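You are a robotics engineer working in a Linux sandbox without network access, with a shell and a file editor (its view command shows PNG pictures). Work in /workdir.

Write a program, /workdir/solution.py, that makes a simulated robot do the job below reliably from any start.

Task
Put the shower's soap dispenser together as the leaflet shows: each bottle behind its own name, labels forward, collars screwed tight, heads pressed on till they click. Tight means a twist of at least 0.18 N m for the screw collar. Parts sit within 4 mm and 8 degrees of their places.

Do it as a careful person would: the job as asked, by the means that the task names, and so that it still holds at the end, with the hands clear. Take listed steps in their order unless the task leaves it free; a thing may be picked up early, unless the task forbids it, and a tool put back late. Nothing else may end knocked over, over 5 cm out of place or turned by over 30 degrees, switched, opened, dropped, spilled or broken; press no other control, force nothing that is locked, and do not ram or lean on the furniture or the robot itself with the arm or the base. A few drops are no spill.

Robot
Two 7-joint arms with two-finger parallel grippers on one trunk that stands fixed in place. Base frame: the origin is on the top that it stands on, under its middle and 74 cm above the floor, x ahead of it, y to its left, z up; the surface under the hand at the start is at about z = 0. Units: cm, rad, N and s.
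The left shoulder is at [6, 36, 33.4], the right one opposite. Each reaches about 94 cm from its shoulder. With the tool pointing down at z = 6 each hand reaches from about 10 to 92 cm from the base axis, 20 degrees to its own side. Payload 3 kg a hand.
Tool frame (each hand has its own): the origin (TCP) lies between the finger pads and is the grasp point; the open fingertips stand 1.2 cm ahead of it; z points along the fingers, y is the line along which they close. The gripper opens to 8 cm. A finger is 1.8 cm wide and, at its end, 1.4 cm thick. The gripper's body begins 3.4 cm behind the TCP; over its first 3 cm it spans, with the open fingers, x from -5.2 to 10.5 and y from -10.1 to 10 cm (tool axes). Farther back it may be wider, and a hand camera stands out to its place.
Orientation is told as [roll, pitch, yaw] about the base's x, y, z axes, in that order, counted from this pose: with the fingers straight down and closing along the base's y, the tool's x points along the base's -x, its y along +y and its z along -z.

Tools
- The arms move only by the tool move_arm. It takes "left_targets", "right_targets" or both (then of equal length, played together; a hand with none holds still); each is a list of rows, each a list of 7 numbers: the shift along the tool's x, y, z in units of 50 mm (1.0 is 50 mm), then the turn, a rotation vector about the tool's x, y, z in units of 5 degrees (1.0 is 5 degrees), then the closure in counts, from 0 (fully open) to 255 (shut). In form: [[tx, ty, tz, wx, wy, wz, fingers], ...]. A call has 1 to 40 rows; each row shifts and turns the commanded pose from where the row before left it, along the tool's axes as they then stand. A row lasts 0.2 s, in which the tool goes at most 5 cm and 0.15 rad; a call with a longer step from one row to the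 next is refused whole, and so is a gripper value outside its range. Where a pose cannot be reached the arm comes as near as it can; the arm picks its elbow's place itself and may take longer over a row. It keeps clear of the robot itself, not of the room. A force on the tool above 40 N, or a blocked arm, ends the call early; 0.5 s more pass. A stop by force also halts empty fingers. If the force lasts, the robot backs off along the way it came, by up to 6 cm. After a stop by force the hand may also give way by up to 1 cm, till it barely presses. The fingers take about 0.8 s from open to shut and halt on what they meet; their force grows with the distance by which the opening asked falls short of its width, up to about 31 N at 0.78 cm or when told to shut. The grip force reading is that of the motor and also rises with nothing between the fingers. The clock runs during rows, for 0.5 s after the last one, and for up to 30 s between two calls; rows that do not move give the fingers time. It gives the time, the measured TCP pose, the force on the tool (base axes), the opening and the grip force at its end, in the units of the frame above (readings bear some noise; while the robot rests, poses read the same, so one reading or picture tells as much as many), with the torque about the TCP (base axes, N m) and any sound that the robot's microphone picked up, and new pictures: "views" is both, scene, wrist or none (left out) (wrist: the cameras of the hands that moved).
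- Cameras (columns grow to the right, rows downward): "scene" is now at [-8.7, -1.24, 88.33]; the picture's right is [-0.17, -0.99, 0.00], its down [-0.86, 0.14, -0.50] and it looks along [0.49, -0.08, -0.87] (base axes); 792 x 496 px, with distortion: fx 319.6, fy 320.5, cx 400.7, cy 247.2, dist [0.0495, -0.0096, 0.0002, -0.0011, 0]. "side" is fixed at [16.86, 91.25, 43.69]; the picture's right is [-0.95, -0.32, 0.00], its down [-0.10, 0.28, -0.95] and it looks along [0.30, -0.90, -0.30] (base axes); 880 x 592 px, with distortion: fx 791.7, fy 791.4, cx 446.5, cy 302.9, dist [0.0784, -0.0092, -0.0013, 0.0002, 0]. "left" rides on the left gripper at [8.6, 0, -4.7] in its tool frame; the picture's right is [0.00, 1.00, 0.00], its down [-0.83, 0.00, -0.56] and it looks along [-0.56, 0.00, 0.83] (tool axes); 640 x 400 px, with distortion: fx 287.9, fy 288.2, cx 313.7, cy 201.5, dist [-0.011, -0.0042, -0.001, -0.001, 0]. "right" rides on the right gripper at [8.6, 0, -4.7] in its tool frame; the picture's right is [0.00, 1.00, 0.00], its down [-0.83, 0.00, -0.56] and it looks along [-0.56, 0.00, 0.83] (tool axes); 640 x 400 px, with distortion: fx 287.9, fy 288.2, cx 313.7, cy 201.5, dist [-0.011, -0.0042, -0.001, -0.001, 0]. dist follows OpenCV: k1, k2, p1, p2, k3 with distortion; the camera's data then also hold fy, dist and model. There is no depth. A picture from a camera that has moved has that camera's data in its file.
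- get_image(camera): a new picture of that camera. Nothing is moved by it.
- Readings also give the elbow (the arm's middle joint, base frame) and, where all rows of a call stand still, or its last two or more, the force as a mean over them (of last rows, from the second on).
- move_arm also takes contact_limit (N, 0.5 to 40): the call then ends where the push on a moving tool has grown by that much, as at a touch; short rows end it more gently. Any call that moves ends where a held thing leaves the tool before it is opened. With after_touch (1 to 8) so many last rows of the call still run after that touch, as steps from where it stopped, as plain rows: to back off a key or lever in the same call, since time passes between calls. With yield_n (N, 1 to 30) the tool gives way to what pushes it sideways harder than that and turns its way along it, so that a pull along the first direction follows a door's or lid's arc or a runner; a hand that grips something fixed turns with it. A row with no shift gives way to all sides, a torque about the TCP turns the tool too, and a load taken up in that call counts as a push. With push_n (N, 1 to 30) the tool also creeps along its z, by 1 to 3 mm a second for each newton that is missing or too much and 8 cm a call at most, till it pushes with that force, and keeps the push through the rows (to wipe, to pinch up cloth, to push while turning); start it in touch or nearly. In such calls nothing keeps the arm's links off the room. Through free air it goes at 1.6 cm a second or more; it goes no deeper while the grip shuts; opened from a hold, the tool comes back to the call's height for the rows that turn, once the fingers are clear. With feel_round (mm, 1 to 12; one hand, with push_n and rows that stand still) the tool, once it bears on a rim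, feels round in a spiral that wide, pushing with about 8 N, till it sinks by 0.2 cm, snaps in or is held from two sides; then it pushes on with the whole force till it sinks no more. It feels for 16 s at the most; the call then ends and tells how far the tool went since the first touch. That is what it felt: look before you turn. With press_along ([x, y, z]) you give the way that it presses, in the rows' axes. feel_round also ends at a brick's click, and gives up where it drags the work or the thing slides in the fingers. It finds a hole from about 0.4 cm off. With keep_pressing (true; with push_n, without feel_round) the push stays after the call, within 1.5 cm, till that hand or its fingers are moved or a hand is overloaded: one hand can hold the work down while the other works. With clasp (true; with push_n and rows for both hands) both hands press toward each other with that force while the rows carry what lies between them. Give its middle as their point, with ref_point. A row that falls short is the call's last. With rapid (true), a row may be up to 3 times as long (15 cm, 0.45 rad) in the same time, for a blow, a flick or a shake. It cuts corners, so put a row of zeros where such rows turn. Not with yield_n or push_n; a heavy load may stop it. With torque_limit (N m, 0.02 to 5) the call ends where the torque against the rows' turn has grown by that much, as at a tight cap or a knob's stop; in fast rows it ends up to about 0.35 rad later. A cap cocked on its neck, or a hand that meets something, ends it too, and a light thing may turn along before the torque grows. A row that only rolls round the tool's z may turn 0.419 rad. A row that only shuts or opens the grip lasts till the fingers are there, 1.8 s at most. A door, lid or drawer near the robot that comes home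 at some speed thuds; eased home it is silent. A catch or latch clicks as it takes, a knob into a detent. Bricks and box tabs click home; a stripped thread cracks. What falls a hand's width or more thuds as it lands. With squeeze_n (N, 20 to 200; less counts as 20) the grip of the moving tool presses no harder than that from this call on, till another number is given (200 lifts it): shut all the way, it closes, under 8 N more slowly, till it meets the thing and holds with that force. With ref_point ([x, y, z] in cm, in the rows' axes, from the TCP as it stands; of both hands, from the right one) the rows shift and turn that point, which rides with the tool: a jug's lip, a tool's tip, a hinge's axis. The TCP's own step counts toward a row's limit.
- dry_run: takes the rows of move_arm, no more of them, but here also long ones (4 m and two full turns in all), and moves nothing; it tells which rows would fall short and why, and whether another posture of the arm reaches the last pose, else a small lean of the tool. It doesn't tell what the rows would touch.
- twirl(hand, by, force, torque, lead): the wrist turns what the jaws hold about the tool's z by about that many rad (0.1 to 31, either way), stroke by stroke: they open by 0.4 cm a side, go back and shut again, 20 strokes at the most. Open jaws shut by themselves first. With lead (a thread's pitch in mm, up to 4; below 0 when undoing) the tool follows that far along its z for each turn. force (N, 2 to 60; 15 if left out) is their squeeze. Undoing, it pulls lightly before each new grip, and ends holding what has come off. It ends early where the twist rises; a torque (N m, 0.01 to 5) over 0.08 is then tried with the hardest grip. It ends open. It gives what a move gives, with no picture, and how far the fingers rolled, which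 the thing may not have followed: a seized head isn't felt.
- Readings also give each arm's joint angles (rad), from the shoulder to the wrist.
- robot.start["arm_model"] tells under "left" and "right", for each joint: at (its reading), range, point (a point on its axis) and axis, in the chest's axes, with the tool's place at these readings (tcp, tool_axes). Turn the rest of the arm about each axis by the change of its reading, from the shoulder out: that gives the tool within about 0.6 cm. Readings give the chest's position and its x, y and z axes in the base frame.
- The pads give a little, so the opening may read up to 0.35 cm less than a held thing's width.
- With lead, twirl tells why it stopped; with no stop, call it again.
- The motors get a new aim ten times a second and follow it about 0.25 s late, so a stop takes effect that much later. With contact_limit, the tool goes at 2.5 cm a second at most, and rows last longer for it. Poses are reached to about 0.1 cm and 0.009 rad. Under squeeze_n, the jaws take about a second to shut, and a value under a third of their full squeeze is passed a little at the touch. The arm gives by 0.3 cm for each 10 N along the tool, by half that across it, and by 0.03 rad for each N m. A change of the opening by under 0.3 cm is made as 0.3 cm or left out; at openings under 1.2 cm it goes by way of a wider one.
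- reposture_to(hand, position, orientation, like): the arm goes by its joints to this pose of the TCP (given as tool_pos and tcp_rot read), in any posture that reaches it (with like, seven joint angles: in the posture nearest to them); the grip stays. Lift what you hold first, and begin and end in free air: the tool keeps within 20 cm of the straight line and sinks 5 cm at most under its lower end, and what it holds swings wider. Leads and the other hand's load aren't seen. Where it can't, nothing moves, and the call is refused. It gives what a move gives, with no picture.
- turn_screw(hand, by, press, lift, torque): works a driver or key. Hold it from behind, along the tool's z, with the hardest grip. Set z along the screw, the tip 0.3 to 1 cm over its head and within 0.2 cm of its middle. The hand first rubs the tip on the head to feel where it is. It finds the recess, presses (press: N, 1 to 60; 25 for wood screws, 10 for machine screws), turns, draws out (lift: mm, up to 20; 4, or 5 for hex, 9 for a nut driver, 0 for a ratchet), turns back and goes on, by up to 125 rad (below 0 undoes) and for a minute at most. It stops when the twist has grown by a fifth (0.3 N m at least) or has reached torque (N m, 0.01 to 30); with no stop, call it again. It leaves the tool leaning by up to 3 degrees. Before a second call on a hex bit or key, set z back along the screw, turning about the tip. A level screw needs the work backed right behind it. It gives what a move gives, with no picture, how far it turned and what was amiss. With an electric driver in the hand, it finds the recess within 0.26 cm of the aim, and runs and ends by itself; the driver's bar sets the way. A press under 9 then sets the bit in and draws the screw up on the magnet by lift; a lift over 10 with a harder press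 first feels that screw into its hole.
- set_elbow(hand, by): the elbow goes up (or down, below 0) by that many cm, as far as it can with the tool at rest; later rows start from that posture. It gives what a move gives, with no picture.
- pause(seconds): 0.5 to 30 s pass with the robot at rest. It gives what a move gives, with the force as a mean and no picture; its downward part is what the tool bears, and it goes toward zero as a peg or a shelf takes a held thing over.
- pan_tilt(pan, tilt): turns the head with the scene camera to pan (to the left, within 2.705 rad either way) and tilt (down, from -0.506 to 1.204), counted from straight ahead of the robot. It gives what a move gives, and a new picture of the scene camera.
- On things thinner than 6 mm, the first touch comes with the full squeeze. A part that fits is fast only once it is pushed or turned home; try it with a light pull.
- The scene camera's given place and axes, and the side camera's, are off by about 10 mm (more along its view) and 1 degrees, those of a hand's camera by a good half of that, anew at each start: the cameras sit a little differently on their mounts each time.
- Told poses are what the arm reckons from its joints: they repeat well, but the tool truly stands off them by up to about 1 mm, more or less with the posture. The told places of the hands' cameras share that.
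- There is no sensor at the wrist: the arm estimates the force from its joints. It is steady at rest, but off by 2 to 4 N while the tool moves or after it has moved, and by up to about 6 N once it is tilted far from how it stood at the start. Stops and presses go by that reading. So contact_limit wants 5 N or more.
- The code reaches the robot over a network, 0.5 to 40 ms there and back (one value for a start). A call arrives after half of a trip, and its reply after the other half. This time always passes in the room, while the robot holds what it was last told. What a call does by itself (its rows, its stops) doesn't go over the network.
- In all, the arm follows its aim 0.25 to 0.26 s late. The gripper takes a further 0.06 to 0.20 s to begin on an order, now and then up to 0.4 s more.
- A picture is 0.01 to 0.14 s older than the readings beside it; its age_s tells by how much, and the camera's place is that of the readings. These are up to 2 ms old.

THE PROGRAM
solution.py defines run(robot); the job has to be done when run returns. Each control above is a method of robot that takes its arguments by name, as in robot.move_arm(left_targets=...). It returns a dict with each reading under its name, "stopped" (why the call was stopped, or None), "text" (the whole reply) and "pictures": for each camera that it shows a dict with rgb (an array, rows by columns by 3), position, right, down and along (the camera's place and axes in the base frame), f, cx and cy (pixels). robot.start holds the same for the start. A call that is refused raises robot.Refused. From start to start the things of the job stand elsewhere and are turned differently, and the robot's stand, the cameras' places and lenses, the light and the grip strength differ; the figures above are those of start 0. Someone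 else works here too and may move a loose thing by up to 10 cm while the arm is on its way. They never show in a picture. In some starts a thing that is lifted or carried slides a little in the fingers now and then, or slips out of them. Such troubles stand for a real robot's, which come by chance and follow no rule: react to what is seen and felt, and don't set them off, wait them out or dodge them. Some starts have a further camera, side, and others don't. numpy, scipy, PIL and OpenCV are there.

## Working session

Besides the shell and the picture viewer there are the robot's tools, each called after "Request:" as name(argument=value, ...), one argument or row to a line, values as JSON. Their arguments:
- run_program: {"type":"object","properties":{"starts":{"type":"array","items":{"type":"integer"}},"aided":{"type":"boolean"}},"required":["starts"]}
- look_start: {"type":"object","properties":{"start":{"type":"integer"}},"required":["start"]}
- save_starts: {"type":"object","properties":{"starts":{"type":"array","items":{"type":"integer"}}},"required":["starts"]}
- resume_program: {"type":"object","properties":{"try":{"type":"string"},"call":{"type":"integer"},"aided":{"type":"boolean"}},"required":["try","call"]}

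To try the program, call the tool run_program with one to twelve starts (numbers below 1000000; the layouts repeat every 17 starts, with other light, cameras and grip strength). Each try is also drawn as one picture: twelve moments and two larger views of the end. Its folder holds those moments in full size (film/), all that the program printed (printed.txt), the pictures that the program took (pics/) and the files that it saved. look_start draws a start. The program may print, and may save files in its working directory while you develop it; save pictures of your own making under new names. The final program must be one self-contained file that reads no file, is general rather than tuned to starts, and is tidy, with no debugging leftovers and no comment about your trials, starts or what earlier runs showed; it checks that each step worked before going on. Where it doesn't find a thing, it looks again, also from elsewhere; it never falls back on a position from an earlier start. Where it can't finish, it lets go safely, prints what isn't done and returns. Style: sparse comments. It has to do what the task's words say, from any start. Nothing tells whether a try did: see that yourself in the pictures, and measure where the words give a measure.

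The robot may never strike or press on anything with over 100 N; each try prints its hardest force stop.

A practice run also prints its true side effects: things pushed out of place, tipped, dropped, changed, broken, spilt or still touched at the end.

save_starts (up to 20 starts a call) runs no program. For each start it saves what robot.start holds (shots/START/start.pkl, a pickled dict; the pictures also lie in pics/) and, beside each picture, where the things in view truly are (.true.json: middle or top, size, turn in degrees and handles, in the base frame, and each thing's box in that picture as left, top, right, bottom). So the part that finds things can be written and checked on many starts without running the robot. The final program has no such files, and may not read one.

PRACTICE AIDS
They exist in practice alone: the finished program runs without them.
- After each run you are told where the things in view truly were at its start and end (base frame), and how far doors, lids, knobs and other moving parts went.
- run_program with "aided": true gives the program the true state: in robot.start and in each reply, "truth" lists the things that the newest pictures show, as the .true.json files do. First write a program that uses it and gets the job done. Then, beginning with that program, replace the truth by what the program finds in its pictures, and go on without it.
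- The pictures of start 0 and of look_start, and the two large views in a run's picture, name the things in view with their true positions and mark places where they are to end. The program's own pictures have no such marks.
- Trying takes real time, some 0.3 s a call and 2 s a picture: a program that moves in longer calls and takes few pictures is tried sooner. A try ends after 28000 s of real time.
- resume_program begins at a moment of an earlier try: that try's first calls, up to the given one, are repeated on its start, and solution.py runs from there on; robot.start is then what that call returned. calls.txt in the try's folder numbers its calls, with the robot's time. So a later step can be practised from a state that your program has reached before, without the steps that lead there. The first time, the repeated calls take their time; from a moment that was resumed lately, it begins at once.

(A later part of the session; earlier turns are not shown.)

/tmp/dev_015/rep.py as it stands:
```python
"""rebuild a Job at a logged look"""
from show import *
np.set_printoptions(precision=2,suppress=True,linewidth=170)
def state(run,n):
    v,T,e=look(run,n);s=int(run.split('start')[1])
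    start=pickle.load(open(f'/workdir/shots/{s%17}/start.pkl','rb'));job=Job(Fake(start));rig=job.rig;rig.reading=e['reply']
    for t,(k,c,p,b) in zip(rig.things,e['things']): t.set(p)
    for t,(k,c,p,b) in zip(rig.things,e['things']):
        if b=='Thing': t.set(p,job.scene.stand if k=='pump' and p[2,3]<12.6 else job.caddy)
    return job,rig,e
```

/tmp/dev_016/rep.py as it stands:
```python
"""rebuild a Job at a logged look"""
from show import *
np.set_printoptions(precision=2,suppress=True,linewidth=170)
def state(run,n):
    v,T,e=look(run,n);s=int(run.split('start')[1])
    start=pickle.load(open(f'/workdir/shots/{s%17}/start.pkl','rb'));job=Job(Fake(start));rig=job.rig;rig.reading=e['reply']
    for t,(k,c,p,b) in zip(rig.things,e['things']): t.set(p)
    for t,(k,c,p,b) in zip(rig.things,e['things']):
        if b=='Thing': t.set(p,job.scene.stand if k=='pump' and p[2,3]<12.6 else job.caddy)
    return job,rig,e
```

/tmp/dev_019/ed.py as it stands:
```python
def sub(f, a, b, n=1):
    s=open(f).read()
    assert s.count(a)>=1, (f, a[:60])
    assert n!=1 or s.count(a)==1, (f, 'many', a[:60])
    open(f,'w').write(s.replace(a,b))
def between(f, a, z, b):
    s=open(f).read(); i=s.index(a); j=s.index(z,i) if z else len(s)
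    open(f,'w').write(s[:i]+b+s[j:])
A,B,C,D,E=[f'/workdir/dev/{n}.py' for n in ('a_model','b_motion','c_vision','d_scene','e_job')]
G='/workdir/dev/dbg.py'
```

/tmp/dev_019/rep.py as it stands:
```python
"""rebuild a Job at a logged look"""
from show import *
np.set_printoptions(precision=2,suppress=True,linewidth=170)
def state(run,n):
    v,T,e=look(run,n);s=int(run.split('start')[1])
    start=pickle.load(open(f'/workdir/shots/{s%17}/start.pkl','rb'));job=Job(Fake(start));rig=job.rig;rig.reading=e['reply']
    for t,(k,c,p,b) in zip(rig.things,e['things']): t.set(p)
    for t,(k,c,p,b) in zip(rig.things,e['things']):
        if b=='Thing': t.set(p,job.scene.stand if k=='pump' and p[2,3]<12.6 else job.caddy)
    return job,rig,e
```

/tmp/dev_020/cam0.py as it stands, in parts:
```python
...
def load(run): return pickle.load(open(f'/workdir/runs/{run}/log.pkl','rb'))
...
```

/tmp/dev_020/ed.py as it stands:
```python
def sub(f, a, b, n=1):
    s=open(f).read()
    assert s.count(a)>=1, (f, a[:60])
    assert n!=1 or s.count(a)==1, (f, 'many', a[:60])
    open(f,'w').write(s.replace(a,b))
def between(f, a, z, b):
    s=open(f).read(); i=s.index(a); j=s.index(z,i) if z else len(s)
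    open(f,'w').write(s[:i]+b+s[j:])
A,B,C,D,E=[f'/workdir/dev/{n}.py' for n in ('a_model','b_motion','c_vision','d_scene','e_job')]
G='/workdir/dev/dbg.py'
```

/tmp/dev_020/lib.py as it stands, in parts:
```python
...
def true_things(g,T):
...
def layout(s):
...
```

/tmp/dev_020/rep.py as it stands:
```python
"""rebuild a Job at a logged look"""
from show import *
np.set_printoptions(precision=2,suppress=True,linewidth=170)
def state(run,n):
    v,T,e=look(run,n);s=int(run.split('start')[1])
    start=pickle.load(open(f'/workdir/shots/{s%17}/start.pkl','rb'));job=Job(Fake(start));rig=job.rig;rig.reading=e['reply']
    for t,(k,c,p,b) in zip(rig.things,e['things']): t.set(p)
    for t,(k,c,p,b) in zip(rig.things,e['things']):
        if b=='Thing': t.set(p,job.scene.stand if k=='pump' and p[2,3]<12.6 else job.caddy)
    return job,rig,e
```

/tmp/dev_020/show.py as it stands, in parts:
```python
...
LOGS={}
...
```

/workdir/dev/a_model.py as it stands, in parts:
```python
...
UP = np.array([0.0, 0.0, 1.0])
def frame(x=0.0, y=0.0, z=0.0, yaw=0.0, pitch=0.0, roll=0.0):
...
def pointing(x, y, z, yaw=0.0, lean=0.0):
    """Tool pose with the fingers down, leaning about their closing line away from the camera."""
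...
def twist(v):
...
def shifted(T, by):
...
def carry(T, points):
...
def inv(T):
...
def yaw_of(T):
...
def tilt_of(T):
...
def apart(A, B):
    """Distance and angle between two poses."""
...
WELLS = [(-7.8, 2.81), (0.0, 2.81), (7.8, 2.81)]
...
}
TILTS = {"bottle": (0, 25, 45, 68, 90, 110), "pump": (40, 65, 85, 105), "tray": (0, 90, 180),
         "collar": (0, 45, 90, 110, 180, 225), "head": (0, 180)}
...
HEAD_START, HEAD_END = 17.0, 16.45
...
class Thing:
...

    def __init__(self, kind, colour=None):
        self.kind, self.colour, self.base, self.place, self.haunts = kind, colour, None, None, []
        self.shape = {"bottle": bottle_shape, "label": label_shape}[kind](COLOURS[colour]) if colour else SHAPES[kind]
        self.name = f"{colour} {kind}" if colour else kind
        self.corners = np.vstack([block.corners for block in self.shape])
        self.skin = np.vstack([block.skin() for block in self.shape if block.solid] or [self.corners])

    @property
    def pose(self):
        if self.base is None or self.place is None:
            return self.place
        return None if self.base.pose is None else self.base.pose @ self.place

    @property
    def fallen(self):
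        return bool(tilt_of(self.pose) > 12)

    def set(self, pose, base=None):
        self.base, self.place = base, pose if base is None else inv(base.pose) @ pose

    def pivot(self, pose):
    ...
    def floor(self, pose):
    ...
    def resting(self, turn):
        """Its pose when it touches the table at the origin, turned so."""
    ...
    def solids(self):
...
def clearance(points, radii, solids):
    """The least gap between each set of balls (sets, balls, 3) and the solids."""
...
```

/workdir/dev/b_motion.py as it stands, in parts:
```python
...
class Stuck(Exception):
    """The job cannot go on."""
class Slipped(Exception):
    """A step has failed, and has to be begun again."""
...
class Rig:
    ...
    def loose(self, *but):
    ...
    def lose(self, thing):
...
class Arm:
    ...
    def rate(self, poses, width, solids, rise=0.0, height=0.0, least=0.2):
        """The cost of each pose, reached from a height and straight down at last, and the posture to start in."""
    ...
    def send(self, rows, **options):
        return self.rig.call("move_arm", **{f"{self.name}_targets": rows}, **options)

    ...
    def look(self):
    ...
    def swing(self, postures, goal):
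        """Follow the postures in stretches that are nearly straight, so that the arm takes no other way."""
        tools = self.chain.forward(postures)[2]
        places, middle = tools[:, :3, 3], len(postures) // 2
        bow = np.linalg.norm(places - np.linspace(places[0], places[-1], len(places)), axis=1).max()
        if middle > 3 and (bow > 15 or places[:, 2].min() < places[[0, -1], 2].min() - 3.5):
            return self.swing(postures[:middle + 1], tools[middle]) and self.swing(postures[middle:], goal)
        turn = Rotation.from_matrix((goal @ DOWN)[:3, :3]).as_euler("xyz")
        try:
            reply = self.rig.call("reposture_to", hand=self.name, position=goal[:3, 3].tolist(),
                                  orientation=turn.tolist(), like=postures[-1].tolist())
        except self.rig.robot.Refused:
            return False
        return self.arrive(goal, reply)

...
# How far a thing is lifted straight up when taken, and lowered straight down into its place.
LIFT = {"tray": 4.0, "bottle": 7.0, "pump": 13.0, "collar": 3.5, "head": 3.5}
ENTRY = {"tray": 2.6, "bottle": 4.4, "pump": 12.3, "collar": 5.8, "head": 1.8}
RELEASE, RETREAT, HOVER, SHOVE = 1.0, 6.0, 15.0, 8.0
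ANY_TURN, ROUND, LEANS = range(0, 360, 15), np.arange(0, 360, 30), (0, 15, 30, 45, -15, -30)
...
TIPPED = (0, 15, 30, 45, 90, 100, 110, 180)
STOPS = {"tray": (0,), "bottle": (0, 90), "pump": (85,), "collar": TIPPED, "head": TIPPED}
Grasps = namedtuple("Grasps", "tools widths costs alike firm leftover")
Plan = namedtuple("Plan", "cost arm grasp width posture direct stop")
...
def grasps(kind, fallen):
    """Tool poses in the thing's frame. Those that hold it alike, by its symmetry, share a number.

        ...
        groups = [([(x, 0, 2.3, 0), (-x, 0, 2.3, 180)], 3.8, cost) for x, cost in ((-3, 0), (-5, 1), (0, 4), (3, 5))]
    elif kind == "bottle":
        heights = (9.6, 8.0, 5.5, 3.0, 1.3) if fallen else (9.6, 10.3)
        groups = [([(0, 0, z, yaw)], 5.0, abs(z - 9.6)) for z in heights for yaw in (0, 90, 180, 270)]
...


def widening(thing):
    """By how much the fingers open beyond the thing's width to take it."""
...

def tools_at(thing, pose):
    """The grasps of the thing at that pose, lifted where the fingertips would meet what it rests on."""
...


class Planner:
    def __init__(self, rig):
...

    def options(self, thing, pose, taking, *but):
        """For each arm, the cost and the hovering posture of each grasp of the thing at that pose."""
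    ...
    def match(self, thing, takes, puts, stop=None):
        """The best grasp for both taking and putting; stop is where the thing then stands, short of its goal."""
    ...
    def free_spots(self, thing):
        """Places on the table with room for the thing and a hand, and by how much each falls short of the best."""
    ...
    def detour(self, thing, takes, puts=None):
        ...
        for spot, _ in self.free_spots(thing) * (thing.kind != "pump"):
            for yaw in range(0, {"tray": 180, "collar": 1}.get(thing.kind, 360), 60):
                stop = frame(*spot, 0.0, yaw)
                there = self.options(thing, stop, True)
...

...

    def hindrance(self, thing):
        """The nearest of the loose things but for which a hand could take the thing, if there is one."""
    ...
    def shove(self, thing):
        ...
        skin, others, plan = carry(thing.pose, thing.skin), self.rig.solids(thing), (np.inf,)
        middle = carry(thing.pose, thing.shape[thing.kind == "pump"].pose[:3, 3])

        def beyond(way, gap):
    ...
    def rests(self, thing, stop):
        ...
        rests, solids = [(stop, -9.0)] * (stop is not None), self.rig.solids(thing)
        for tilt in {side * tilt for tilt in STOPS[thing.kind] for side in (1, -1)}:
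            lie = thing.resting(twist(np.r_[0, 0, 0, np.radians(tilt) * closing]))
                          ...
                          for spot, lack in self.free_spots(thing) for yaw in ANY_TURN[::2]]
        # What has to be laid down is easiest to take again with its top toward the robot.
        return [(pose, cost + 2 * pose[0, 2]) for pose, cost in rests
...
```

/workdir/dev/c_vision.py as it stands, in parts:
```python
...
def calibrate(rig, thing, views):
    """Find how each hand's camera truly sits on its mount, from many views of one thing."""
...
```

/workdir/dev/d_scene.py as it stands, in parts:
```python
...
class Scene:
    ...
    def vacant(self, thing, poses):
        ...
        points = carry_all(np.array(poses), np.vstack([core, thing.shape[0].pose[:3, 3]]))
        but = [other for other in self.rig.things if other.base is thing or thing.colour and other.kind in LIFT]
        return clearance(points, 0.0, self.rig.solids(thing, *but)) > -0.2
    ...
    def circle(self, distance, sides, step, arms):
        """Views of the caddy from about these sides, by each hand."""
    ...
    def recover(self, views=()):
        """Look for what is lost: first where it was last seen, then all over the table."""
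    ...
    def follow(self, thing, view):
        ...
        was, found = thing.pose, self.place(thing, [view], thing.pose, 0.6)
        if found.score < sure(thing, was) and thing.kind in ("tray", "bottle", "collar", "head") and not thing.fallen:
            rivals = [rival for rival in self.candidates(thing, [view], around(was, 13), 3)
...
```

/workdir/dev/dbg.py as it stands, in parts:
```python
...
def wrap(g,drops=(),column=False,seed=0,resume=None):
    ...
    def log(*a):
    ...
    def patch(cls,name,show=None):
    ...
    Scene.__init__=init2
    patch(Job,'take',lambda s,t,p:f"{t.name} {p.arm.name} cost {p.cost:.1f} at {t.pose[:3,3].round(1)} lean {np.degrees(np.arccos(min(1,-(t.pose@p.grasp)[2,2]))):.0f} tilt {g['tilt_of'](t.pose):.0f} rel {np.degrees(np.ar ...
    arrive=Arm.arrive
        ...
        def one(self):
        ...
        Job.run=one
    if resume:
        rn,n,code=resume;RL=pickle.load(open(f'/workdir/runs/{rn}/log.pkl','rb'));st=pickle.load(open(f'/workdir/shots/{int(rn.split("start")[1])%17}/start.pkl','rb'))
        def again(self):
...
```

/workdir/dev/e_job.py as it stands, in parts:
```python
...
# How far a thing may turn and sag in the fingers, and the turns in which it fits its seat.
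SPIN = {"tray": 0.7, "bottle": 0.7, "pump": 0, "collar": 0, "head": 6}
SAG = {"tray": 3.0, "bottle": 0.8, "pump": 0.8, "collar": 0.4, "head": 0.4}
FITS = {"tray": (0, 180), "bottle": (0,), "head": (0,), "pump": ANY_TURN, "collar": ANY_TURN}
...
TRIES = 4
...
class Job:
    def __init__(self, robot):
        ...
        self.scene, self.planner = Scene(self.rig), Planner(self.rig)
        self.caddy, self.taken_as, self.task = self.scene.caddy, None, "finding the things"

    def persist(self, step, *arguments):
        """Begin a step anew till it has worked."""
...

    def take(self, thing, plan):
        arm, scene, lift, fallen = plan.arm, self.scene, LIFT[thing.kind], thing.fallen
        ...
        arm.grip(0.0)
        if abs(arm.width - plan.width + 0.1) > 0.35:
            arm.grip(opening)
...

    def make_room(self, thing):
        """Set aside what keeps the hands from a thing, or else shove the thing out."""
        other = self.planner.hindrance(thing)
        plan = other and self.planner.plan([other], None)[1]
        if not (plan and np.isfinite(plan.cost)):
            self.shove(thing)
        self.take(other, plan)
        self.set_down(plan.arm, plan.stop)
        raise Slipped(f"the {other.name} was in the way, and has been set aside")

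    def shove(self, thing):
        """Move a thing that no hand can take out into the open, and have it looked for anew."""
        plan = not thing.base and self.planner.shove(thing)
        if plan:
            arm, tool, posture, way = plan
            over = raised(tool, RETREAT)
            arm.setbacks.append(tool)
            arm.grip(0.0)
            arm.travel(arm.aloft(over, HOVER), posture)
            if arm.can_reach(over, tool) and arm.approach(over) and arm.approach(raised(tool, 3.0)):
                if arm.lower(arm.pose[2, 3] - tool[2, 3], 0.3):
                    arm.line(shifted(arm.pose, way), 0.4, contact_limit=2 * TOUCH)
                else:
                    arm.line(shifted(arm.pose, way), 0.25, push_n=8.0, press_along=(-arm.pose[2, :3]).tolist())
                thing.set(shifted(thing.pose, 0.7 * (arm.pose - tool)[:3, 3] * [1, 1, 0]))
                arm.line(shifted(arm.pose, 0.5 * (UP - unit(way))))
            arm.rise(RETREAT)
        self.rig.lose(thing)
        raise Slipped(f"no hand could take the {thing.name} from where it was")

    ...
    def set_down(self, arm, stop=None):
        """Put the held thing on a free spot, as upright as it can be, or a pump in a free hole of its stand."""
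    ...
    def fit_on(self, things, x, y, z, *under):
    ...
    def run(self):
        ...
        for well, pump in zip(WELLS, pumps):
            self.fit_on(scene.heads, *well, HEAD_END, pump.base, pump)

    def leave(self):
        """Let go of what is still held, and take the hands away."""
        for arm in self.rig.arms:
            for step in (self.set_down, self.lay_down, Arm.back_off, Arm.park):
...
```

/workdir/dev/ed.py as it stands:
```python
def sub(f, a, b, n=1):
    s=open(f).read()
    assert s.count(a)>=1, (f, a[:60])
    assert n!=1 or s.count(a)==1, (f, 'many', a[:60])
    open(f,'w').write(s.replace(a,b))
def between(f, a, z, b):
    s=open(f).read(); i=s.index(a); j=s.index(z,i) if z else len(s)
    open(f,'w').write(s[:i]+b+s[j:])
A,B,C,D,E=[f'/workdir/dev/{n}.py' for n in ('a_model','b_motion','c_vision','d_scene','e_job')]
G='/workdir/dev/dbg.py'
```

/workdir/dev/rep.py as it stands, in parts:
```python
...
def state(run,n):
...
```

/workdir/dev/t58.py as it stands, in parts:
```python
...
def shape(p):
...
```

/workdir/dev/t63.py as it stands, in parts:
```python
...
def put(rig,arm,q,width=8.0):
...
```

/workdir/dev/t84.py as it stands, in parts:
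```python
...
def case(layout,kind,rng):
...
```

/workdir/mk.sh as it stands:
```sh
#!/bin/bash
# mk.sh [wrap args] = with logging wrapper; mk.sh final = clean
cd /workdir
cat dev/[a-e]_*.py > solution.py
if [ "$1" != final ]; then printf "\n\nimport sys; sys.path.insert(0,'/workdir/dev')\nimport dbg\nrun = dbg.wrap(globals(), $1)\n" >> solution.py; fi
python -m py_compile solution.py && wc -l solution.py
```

```bash
cd /workdir/dev; mkdir -p ../v/bak049 && cp [a-e]_*.py ../v/bak049/; python - <<'E'
from ed import *
sub(A,'''TILTS = {"bottle"''','''PARTS = ("tray", "bottle", "pump", "collar", "head")
TILTS = {"bottle"''')
sub(A,'''    @property
    def fallen(self):''','''    @property
    def body(self):
        return carry(self.pose, self.shape[self.kind == "pump"].corners)

    @property
    def fallen(self):''')
sub(D,"thing.colour and other.kind in LIFT]","thing.colour and other.kind in PARTS]")
sub(D,'''thing.kind in ("tray", "bottle", "collar", "head") and not thing.fallen:''','''thing.kind in PARTS and thing.kind != "pump" and not thing.fallen:''')
sub(B,'''"collar": 3.5, "head": 3.5}
ENTRY = {"tray": 2.6, "bottle": 4.4, "pump": 12.3, "collar": 5.8, "head": 1.8}''','''"collar": 3.5, "head": 3.5, "stand": 4.0}
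ENTRY = {"tray": 2.6, "bottle": 4.4, "pump": 12.3, "collar": 5.8, "head": 1.8, "stand": 0.0}''')
sub(B,'''"collar": TIPPED, "head": TIPPED}''','''"collar": TIPPED, "head": TIPPED, "stand": (0,)}''')
sub(B,'''    elif kind == "bottle":
        heights''','''    elif kind == "stand":
        groups = [([(0, 0, 11.7, yaw)], 4.4, 0.0) for yaw in (0, 180)]
    elif kind == "bottle":
        heights''')
between(B,"def tools_at(thing, pose):","class Planner:",'''def off_floor(tools, floor):
    """The tool poses, lifted where the fingertips would meet the floor."""
    tips = tools[:, 2, 3] + 1.2 * tools[:, 2, 2] - 0.9 * np.abs(tools[:, 2, 0])
    return shifted(tools, np.clip(floor + 0.28 - tips, 0, 0.9)[:, None] * UP)


def tools_at(thing, pose):
    return off_floor(pose @ grasps(thing.kind, thing.fallen).tools, thing.floor(pose))


''')
sub(B,'''{"tray": 180, "collar": 1}.get(thing.kind, 360), 60):
                stop = frame(*spot, 0.0, yaw)''','''{"tray": 180, "collar": 1, "stand": 1}.get(thing.kind, 360), 60):
                stop = frame(*spot, 0.0, yaw_of(thing.pose) + yaw)''')
between(B,"    def hindrance(self, thing):","    def shove(self, thing):",'''    def pinch(self, thing, *but):
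        """How the fingers get round a thing's body from any side at all, only to bring it into the open."""
        body, plans = thing.body, []
        ways = list(product(ANY_TURN, (0, 15, 30, 42, -12, -24), (0.0, 0.6, -0.6)))
        tools = np.array([shifted(pointing(*body.mean(0), yaw, lean), x * frame(yaw=yaw)[:3, 0]) for yaw, lean, x in ways])
        tools, widths = off_floor(tools, thing.floor(thing.pose)), np.ptp(tools[:, :3, 1] @ body.T, axis=1).round(1)
        for arm, width in product(self.rig.arms, set(widths[widths + widening(thing) < 8])):
            some = tools[widths == width]
            costs, postures = arm.rate(some, width + widening(thing), self.rig.solids(*but), LIFT[thing.kind], HOVER)
            costs += 3 * width + 3 * np.linalg.norm(some[:, :3, 3] - body.mean(0), axis=1)
            best = costs.argmin()
            plans.append(Plan(costs[best], arm, inv(thing.pose) @ some[best], width, postures[best], False, None))
        return min((plan for plan in plans if np.isfinite(plan.cost)), key=lambda plan: plan.cost, default=None)

    def hindrance(self, thing):
        """The nearest of the loose things but for which a hand could take the thing, if there is one."""
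        laden = [other.base for other in self.rig.things]
        near = sorted((other for other in self.rig.loose(thing, *laden) if other.kind in LIFT),
                      key=lambda other: clearance(thing.body[None], 0.0, other.solids())[0])
        for count in range(1, min(len(near), 3) + 1):
            takes = self.options(thing, thing.pose, True, *near[:count])
            if np.isfinite(self.match(thing, takes, takes).cost) or self.pinch(thing, *near[:count]):
                return near[count - 1]

''')
sub(B,'''        middle = carry(thing.pose, thing.shape[thing.kind == "pump"].pose[:3, 3])
''','''        middle = thing.body.mean(0)
''')
between(B,"        for tilt in {side * tilt for tilt in STOPS","        # What has to be laid down",'''        turns = [(twist(np.r_[0, 0, 0, np.radians(tilt) * closing]), abs(tilt) / 4)
                 for tilt in {side * tilt for tilt in STOPS[thing.kind] for side in (1, -1)}]
        for turn, cost in turns + [(shifted(thing.pose, -thing.pose[:3, 3]), 50.0)]:
            lie = thing.resting(turn)
            tool = lie @ inv(thing.place)
            drop = max(0.4 - carry(tool, skin)[:, 2].min(), 0.0)
            if drop < 1.5 and tool[2, 2] < (0.1 if tool[2, 3] > 5 else -0.4):
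                rests += [(frame(*spot, drop, yaw) @ lie, cost + 3 * drop + lack)
                          for spot, lack in self.free_spots(thing) for yaw in ANY_TURN[::2]]
''')
sub(E,'''"collar": 0, "head": 6}''','''"collar": 0, "head": 6, "stand": 0.7}''')
sub(E,'''"collar": 0.4, "head": 0.4}''','''"collar": 0.4, "head": 0.4, "stand": 3.0}''')
sub(E,'''        self.caddy, self.taken_as, self.task = self.scene.caddy, None, "finding the things"
''','''        self.caddy, self.task = self.scene.caddy, "finding the things"
        self.taken_as = self.stand_home = None
''')
sub(E,"    def take(self, thing, plan):","    def take(self, thing, plan, slack=0.35):")
sub(E,"if abs(arm.width - plan.width + 0.1) > 0.35:","if abs(arm.width - plan.width + 0.1) > slack:")
between(E,"    def make_room(self, thing):","    def shove(self, thing):",'''    def make_room(self, thing):
        """Bring a thing that is hard to get at into the open, or set aside what keeps the hands from it."""
        plan = not thing.base and self.planner.pinch(thing)
        if plan:
            self.take(thing, plan, plan.width - 0.4)
            self.set_down(plan.arm)
            raise Slipped(f"the {thing.name} has been brought into the open")
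        other = self.planner.hindrance(thing)
        plan = other and self.planner.plan([other], None)[1]
        if not (plan and np.isfinite(plan.cost)):
            self.shove(thing)
        if other is self.scene.stand and self.stand_home is None:
            self.stand_home = other.pose
        self.take(other, plan)
        self.set_down(plan.arm, plan.stop)
        raise Slipped(f"the {other.name} was in the way, and has been set aside")

    def return_stand(self):
        stand = self.scene.stand
        home = min((self.stand_home @ frame(yaw=yaw) for yaw in (0, 180)), key=lambda home: apart(home, stand.pose)[1])
        if np.any(apart(home, stand.pose) > np.array([2.5, 12])):
            plan = self.planner.plan([stand], home)[1]
            if not np.isfinite(plan.cost):
                raise Stuck("no hand reaches it")
            self.take(stand, plan)
            self.set_down(plan.arm, home if plan.direct else plan.stop)
            raise Slipped("the stand has been set down, and its place is checked")

''')
sub(E,'''            self.fit_on(scene.heads, *well, HEAD_END, pump.base, pump)
''','''            self.fit_on(scene.heads, *well, HEAD_END, pump.base, pump)
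        if self.stand_home is not None:
            self.task = "putting the stand back"
            self.persist(self.return_stand)
''')
sub(G,"""patch(Job,'take',lambda s,t,p:""","""patch(Job,'take',lambda s,t,p,*a:""")
E
cat > t87.py <<'E'
from t84 import *
rows=[l.split() for f in ('m0','m1') for l in open(f'../v/{f}.txt')]
part=int(sys.argv[1])
for r in [r for r in sorted(rows,key=lambda r:r[3]) if r[3] in('none','top','behind')][part::2]:
    i=int(r[0]);rng=np.random.default_rng(i);job,rig,sc,th,goal=case(i%17,r[1],rng);pl=job.planner;t0=time.process_time()
    p=pl.pinch(th)
    if p: out=f'pinch {p.cost:.1f} w {p.width}'
    else:
        o=pl.hindrance(th);out='nothing'
        if o: q=pl.plan([o],None)[1];out=f'move {o.name} {q.cost:.1f} {None if q.stop is None else q.stop[:2,3]}'
    print(i,r[1],r[3],out,round(time.process_time()-t0),flush=True)
E
(OMP_NUM_THREADS=1 python t87.py 0 > ../v/n0.txt 2>&1 &) ; OMP_NUM_THREADS=1 timeout 560 python t87.py 1 > ../v/n1.txt 2>&1; sleep 10; cat ../v/n0.txt ../v/n1.txt | sort -k3,3 | cut -c1-100 | paste - - 
```

```text
0 head behind pinch 9.3 w 2.1 2	1 head behind pinch 12.6 w 2.8 2
10 head behind pinch 12.9 w 2.6 2	110 head behind pinch 9.3 w 2.3 3
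118 collar behind pinch 8.8 w 2.3 2	130 head behind pinch 9.9 w 2.2 4
131 head behind pinch 11.8 w 2.3 2	139 collar behind pinch 8.4 w 2.0 3
146 head behind pinch 12.8 w 2.9 1	153 collar behind pinch 12.2 w 3.5 2
160 head behind pinch 10.3 w 2.3 3	166 head behind pinch 11.0 w 2.3 2
2 head behind pinch 10.7 w 2.4 3	45 head behind move stand 3.3 [34.  0.] 4
5 head behind nothing 2	6 head behind pinch 8.9 w 2.2 4
67 head behind pinch 10.1 w 2.4 3	7 head behind pinch 14.0 w 2.1 2
77 head behind pinch 12.2 w 2.7 1	81 head behind pinch 9.6 w 2.1 3
85 head behind pinch 9.4 w 2.1 4	96 head behind pinch 9.9 w 2.4 2
103 collar none move stand 3.3 [31. 12.] 2	121 head none move stand 3.4 [37.  3.] 2
154 collar none move stand 3.3 [31. 12.] 2	4 collar none nothing 4
56 head none move stand 3.5 [37.  3.] 2	57 head none move stand 3.3 [28.  0.] 2
60 head none pinch 14.5 w 2.8 1	62 head none move stand 3.3 [34.  0.] 3
66 head none pinch 15.5 w 2.9 2	69 collar none move stand 3.3 [31. 12.] 3
70 head none move stand 3.4 [37.  3.] 5	72 head none nothing 2
87 head none move stand 3.4 [37.  3.] 4	90 head none move stand 3.5 [37.  3.] 3
114 collar top pinch 13.9 w 3.6 1	157 head top pinch 11.5 w 2.7 1
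161 head top pinch 12.6 w 2.6 1	22 head top pinch 12.0 w 2.7 2
27 head top pinch 11.7 w 2.6 2	33 collar top nothing 4
40 head top pinch 10.2 w 2.4 2	43 collar top pinch 13.8 w 3.8 1
48 collar top pinch 13.0 w 3.7 2	79 collar top pinch 12.0 w 3.1 1
82 head top nothing 2	83 collar top pinch 14.3 w 2.4 1
89 collar top pinch 12.1 w 2.2 3	93 collar top pinch 7.8 w 2.2 1
95 head top pinch 11.7 w 2.9 2	
```

```bash
cd /workdir/dev; python - <<'E'
from ed import *
between(E,"    def return_stand(self):","    def shove(self, thing):",'''    def return_stand(self):
        stand = self.scene.stand
        for _ in range(TRIES):
            self.scene.recover()
            home = min((self.stand_home @ frame(yaw=yaw) for yaw in (0, 180)), key=lambda home: apart(home, stand.pose)[1])
            distance, angle = apart(home, stand.pose)
            if distance < 2.5 and angle < 12:
                return
            plan = self.planner.plan([stand], home)[1]
            if np.isfinite(plan.cost):
                self.take(stand, plan)
                self.set_down(plan.arm, home if plan.direct else plan.stop)
        raise Stuck("the hands cannot bring it there")

''')
sub(G,'''    if resume:
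        rn,n,code=resume;''','''    if resume and isinstance(resume[0],int):
        st=pickle.load(open(f'/workdir/shots/{resume[0]%17}/start.pkl','rb'))
        def fresh(self):
            sc=self.scene;rig=self.rig;T=lib.true_things(g,lib.layout(resume[0]%17));used=[];F=g['frame']
            for t in rig.things:
                c=[u for u in T if u.name==t.name and u not in used]
                if c: used.append(c[0]);t.set(c[0].pose)
            sc.tray.set(sc.caddy.pose@F(0,g['SLOT_Y'],g['TRAY_Z']),sc.caddy);sc.order=list(g['COLOURS'])
            for k,w in enumerate(g['WELLS']):
                for t,z in ((list(sc.bottles.values())[k],'BOTTLE_Z'),(sc.pumps[k],'PUMP_Z'),(sc.collars[k],'COLLAR_END'),(sc.heads[k],'HEAD_END')): t.set(sc.caddy.pose@F(*w,g[z]),sc.caddy)
                sc.pumps[k].set(sc.pumps[k].pose,sc.collars[k]);sc.pumps[k].shape=sc.pumps[k].shape[3:]
            for a in rig.arms: a.closure=int(255*(1-min(a.width,8)/8))
            exec(resume[1],dict(g,self=self,sc=sc,rig=rig,log=log,S=S));log('RESUME DONE')
        Job.run=fresh
    elif resume:
        rn,n,code=resume;''')
E
cat > x3.py <<'E'
h=sc.heads[2];h.set(frame(41,-4.5,0))
calibrate(rig,sc.caddy,sc.circle(30.0,(120,0,-120),15,rig.arms))
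h.haunts=[h.pose];rig.lose(h)
self.fit_on([h],*WELLS[2],HEAD_END,sc.collars[2],sc.pumps[2])
if self.stand_home is not None: self.persist(self.return_stand)
E
cd ..; ./mk.sh "resume=(109,open('/workdir/dev/x3.py').read())"; awk '$2>1120 && $2<1260' runs/049_start109/calls.txt | tr '\n' ';' | sed 's/move_arm/m/g;s/reposture_to/r/g;s/ s / /g'
```

```text
1888 solution.py
531 1120.9 r;532 1121.8 m;533 1126.7 r;534 1127.6 m;535 1132.5 r;536 1135.3 r;537 1136.3 m;538 1141.7 r;539 1142.6 m;540 1147.3 r;541 1148.2 m;542 1154.0 r;543 1154.9 m;544 1159.8 r;545 1160.7 m;546 1174.4 r;547 1175.3 m;548 1176.2 m;549 1177.6 m;550 1181.7 r;551 1182.9 m;552 1183.8 m;553 1185.0 m;554 1186.3 r;555 1187.2 m;556 1199.3 m;557 1203.4 r;558 1204.9 m;559 1205.8 m;560 1207.2 m;561 1211.3 r;562 1212.5 m;563 1213.4 m;564 1214.6 m;565 1216.0 r;566 1216.9 m;567 1229.1 m;568 1233.2 r;569 1234.7 m;570 1235.6 m;571 1236.8 m;572 1241.0 r;573 1242.1 m;574 1243.0 m;575 1244.4 m;576 1245.6 r;577 1246.5 m;578 1258.5 m;
```

Request:
resume_program(
  try="049_start109",
  call=555,
  aided=true,
)

```text
start 109: the program ran to its end; ended at 3372 s after 972 calls; force stops 0; side effects: none; picture: runs/050_start109/film.png
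truly, at the start (base frame, cm): dispenser caddy middle [39.0, 9.7, 1.8], turned 127.0 degrees; drip tray middle [18.8, 11.5, 1.1], turned -84.0 degrees; green dispenser bottle middle [49.6, 43.1, 6.1], turned -100.0 degrees; dip pump middle [44.6, -10.3, 8.8], turned -73.0 degrees; orange dispenser bottle middle [26.0, 28.9, 6.1], turned -138.0 degrees; dip pump middle [46.4, -16.0, 8.8], turned -73.0 degrees; blue dispenser bottle middle [50.7, 33.4, 6.1], turned -139.0 degrees; dip pump middle [48.2, -21.8, 8.8], turned -73.0 degrees; screw collar middle [35.0, -8.0, 1.0], turned 85.0 degrees; pump head middle [15.9, -3.2, 1.1], turned -90.0 degrees; screw collar middle [35.6, -15.8, 1.0], turned -38.0 degrees; pump head middle [28.5, -15.5, 1.1], turned -61.0 degrees; screw collar middle [34.2, -24.6, 1.0], turned 28.0 degrees; pump head middle [13.7, -9.3, 1.1], turned -61.0 degrees; pump stand middle [46.4, -16.0, 6.1], turned -73.0 degrees; leaflet middle [67.7, 39.1, 13.3], turned -94.0 degrees
truly, at the end (base frame, cm): dispenser caddy middle [39.0, 9.7, 1.8], turned 127.0 degrees; drip tray middle [41.8, 11.8, 3.9], turned -53.0 degrees; green dispenser bottle middle [41.6, 1.8, 7.1], turned 128.0 degrees; dip pump middle [32.1, 14.3, 9.8], turned -24.0 degrees; orange dispenser bottle middle [36.8, 8.1, 7.1], turned 127.0 degrees; dip pump middle [36.9, 8.1, 9.8], turned -42.0 degrees; blue dispenser bottle middle [32.1, 14.2, 7.1], turned 128.0 degrees; dip pump middle [41.7, 1.8, 9.8], turned -28.0 degrees; screw collar middle [41.6, 1.8, 12.7], turned 88.0 degrees; pump head middle [38.0, 9.0, 17.4], turned 127.0 degrees; screw collar middle [36.8, 8.1, 12.7], turned -50.0 degrees; pump head middle [42.8, 2.7, 17.5], turned 128.0 degrees; screw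 collar middle [32.1, 14.2, 12.7], turned 42.0 degrees; pump head middle [41.3, -5.0, 0.8], turned -34.0 degrees
Not done: putting the head in its place, and what comes after it; it fails again and again
```

```bash
cd /workdir; grep -v "> search" runs/050_start109/log.txt | cut -c1-170 | head -60
```

```text
[1187.2 c0] WALL 84.5
[1224.3 c15] > lose head [41.  -4.5  0. ]
[1224.3 c15] > examine head [41.  -4.5  0. ] tilt 0
[1262.6 c31]   FOUND head centre [39.9 -4.4  1.1] tilt 90
[1262.6 c31] > examine head [40.3 -3.5  1.1] tilt 90
[1316.4 c50]   FOUND head centre [ 20.5 -58.1   1.1] tilt 90
[1316.4 c50] > examine head [ 19.5 -58.    1.1] tilt 90
[1389.6 c75] > shove head [40.6 -3.4  1.1]
[1389.6 c75] > lose head [40.6 -3.4  1.1]
[1389.6 c75] PRINT no hand could take the head from where it was
[1389.6 c75] > examine head [40.6 -3.4  1.1] tilt 90
[1424.1 c88]   FOUND head centre [40.  -4.6  0. ] tilt 0
[1424.1 c88] > examine head [40.  -4.6  0. ] tilt 0
[1448.1 c98]   FOUND head centre [40.1 -4.4  1.1] tilt 90
[1448.1 c98] > shove head [40.5 -3.4  1.1]
[1448.1 c98] > lose head [40.5 -3.4  1.1]
[1448.1 c98] PRINT no hand could take the head from where it was
[1448.1 c98] > examine head [40.5 -3.4  1.1] tilt 90
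[1477.3 c108]   FOUND head centre [40.1 -4.4  1.1] tilt 90
[1477.3 c108] > shove head [40.5 -3.5  1.1]
[1477.3 c108] > lose head [40.5 -3.5  1.1]
[1477.3 c108] PRINT no hand could take the head from where it was
[1477.3 c108] > examine head [40.5 -3.5  1.1] tilt 90
[1514.7 c122]   FOUND head centre [40.  -4.4  1.1] tilt 90
[1514.7 c122] > examine head [40.5 -3.4  1.1] tilt 90
[1534.7 c132]   FOUND head centre [40.1 -4.4  1.1] tilt 90
[1534.7 c132] > take stand left cost 3.1 at [ 46.4 -16.3   0. ] lean 0 tilt 0 rel 0 w 4.4 direct False
[1545.5 c136]     v49 follow stand s0.58 n271 moved 0.19/0.2 err 0.09 -0.45 0.00 yaw 0.3 tilt 0/0.0
[1548.9 c140]     v50 follow stand s0.51 n253 moved 0.00/0.0 err 0.09 -0.45 0.00 yaw 0.3 tilt 0/0.0
[1554.2 c144] > put 145
[1558.2 c149]     v51 turned stand s0.92 n258 moved 0.21/0.6 err 0.10 -0.34 0.16 yaw -0.5 tilt 0/0.5
[1560.0 c151]     v52 turned stand s0.91 n258 moved 0.24/0.6 err 0.19 -0.35 0.27 yaw -0.5 tilt 0/0.1
[1564.6 c153]    move_arm left stopped:  row 16 (left hand): TOUCH heard: None [36.98, -21.13, 11.7] [1.1, -1.1, -2.3] 4.4
[1564.6 c153]   lowered stand z 0.01 short 0.36 F [1.1, -1.1, -2.3]
[1564.6 c153] > release tcp z 11.70 over seat 0.00 tilt 0 floor 0.0
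[1567.3 c156]     v53 <genexpr> stand s0.98 n245 moved 0.22/0.3 err 0.02 -0.17 0.17 yaw -0.7 tilt 0/0.2
[1567.3 c156]     v53 <genexpr> stand s0.11 n264 moved 0.15/0.1 err 0.24 -0.24 5.96 yaw -0.5 tilt 0/0.1
[1567.3 c156]     v53 follow stand s0.64 n244 moved 0.05/0.4 err 0.12 -0.35 0.00 yaw -0.9 tilt 0/0.0
[1567.3 c156] PRINT the stand was in the way, and has been set aside
[1567.3 c156] > take stand left cost 3.1 at [ 37. -21.   0.] lean 0 tilt 0 rel 0 w 4.4 direct False
[1573.7 c162]     v54 follow stand s0.59 n271 moved 0.08/0.0 err 0.17 -0.41 0.00 yaw -0.9 tilt 0/0.0
[1577.2 c166]     v55 follow stand s0.51 n252 moved 0.09/0.5 err 0.08 -0.43 0.00 yaw -0.3 tilt 0/0.0
[1582.4 c170] > put 145
[1584.5 c173]     v56 turned stand s0.94 n256 moved 0.25/0.5 err 0.18 -0.39 0.18 yaw -0.1 tilt 0/0.5
[1586.3 c175]     v57 turned stand s0.94 n257 moved 0.28/0.6 err 0.20 -0.39 0.31 yaw -0.1 tilt 0/0.0
[1591.0 c177]    move_arm left stopped:  row 16 (left hand): TOUCH heard: None [36.9, -21.14, 11.74] [0.5, 1.2, -2.8] 4.4
[1591.0 c177]   lowered stand z -0.01 short 0.34 F [0.5, 1.2, -2.8]
[1591.0 c177] > release tcp z 11.74 over seat 0.00 tilt 0 floor -0.0
[1593.7 c180]     v58 <genexpr> stand s0.98 n244 moved 0.24/0.3 err 0.10 -0.26 0.15 yaw -0.1 tilt 0/0.2
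[1593.7 c180]     v58 <genexpr> stand s0.11 n263 moved 0.17/0.1 err 0.35 -0.39 6.01 yaw -0.1 tilt 0/0.2
[1593.7 c180]     v58 follow stand s0.66 n243 moved 0.08/0.0 err 0.12 -0.44 0.00 yaw 0.1 tilt 0/0.0
[1593.7 c180] PRINT the stand was in the way, and has been set aside
[1593.7 c180] > take stand left cost 3.1 at [ 36.9 -21.    0. ] lean 0 tilt 0 rel 0 w 4.4 direct False
[1603.6 c184]     v59 follow stand s0.52 n271 moved 0.20/0.6 err -0.07 -0.49 0.00 yaw -0.5 tilt 0/0.0
[1607.0 c188]     v60 follow stand s0.54 n253 moved 0.02/0.0 err -0.05 -0.49 0.00 yaw -0.4 tilt 0/0.0
[1612.2 c192] > put 145
[1614.3 c195]     v61 turned stand s0.98 n260 moved 0.24/0.8 err 0.04 -0.54 0.18 yaw -0.1 tilt 0/0.8
[1616.2 c197]     v62 turned stand s0.98 n259 moved 0.27/0.8 err 0.01 -0.49 0.28 yaw -0.7 tilt 1/0.1
[1621.3 c199]    move_arm left stopped:  row 16 (left hand): TOUCH heard: None [37.03, -20.96, 11.63] [0.7, -0.1, -4.2] 4.4
[1621.3 c199]   lowered stand z 0.01 short 0.36 F [0.7, -0.1, -4.2]
```

```bash
cd /workdir/dev; cat > t88.py <<'E'
from rep import *
from t63 import put
run='050_start109';look(run,0);L=LOGS[run];seen=[]
for n in range(len(L)):
    p=L[n]['things'][-1][2]
    if p is None or any(apart(p,q)[0]<.03 for q in seen) or p[2,3]>5: continue
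    seen.append(p);job,rig,e=state(run,n);sc=job.scene;th=sc.heads[2];pl=job.planner
    for q in sc.pumps: q.shape=q.shape[3:]
    for a in rig.arms: put(rig,a,a.home_posture)
    rig.things.remove(sc.stand);a=pl.pinch(th);s=pl.shove(th)
    print(n,p[:3,3],round(tilt_of(p)),'pinch',a and round(a.cost,1),'shove',s and (s[1][:3,3],s[3]))
E
python t88.py
```

```text
0 [41.  -4.5  0. ] 0 pinch 12.1 shove ()
14 [40.34 -3.48  1.08] 90 pinch None shove (array([39.74, -5.01,  2.51]), array([-0., -8.,  0.]))
21 [ 19.49 -57.97   1.08] 90 pinch 10.3 shove (array([ 17.8 , -60.41,   1.79]), array([6.93, 4.  , 0.  ]))
36 [39.96 -4.57  0.  ] 0 pinch None shove (array([39.96, -5.17,  2.49]), array([ 2.07, -7.73,  0.  ]))
46 [40.47 -3.42  1.08] 90 pinch None shove (array([39.87, -4.96,  2.51]), array([-0., -8.,  0.]))
49 [40.55 -3.46  1.08] 90 pinch 15.1 shove (array([39.93, -4.99,  2.51]), array([-0., -8.,  0.]))
60 [40.43 -3.48  1.08] 90 pinch None shove (array([39.83, -5.02,  2.51]), array([-0., -8.,  0.]))
68 [40.38 -3.41  1.08] 90 pinch None shove (array([39.81, -4.96,  2.51]), array([-0., -8.,  0.]))
76 [40.38 -3.38  1.08] 90 pinch None shove (array([39.83, -4.94,  2.51]), array([-0., -8.,  0.]))
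80 [40.39 -3.35  1.08] 90 pinch None shove (array([39.83, -4.9 ,  2.51]), array([-0., -8.,  0.]))
84 [40.33 -3.36  1.08] 90 pinch None shove (array([39.77, -4.92,  2.51]), array([-0., -8.,  0.]))
88 [40.3  -3.4   1.08] 90 pinch None shove (array([39.74, -4.95,  2.51]), array([-0., -8.,  0.]))
92 [40.21 -3.39  0.95] 91 pinch None shove ()
96 [40.27 -3.3   1.08] 90 pinch None shove (array([39.73, -4.86,  2.51]), array([-0., -8.,  0.]))
115 [40.41 -3.38  1.08] 90 pinch None shove (array([39.84, -4.93,  2.51]), array([-0., -8.,  0.]))
126 [40.34 -3.42  1.08] 90 pinch None shove (array([39.8 , -4.98,  2.51]), array([-0., -8.,  0.]))
200 [40.31 -3.45  1.08] 90 pinch None shove (array([39.8 , -5.02,  2.51]), array([-0., -8.,  0.]))
```

```bash
cd /workdir && ls && wc -l dev/[a-e]_*.py v/final_048.py && cat mk.sh
```

```text
__pycache__
build.sh
dev
ev.sh
m.py
mk.sh
pics
runs
shots
solution.py
start0
sum.sh
v
   347 dev/a_model.py
   538 dev/b_motion.py
   256 dev/c_vision.py
   277 dev/d_scene.py
   465 dev/e_job.py
  1831 v/final_048.py
  3714 total
#!/bin/bash
# mk.sh [wrap args] = with logging wrapper; mk.sh final = clean
cd /workdir
cat dev/[a-e]_*.py > solution.py
if [ "$1" != final ]; then printf "\n\nimport sys; sys.path.insert(0,'/workdir/dev')\nimport dbg\nrun = dbg.wrap(globals(), $1)\n" >> solution.py; fi
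python -m py_compile solution.py && wc -l solution.py
```

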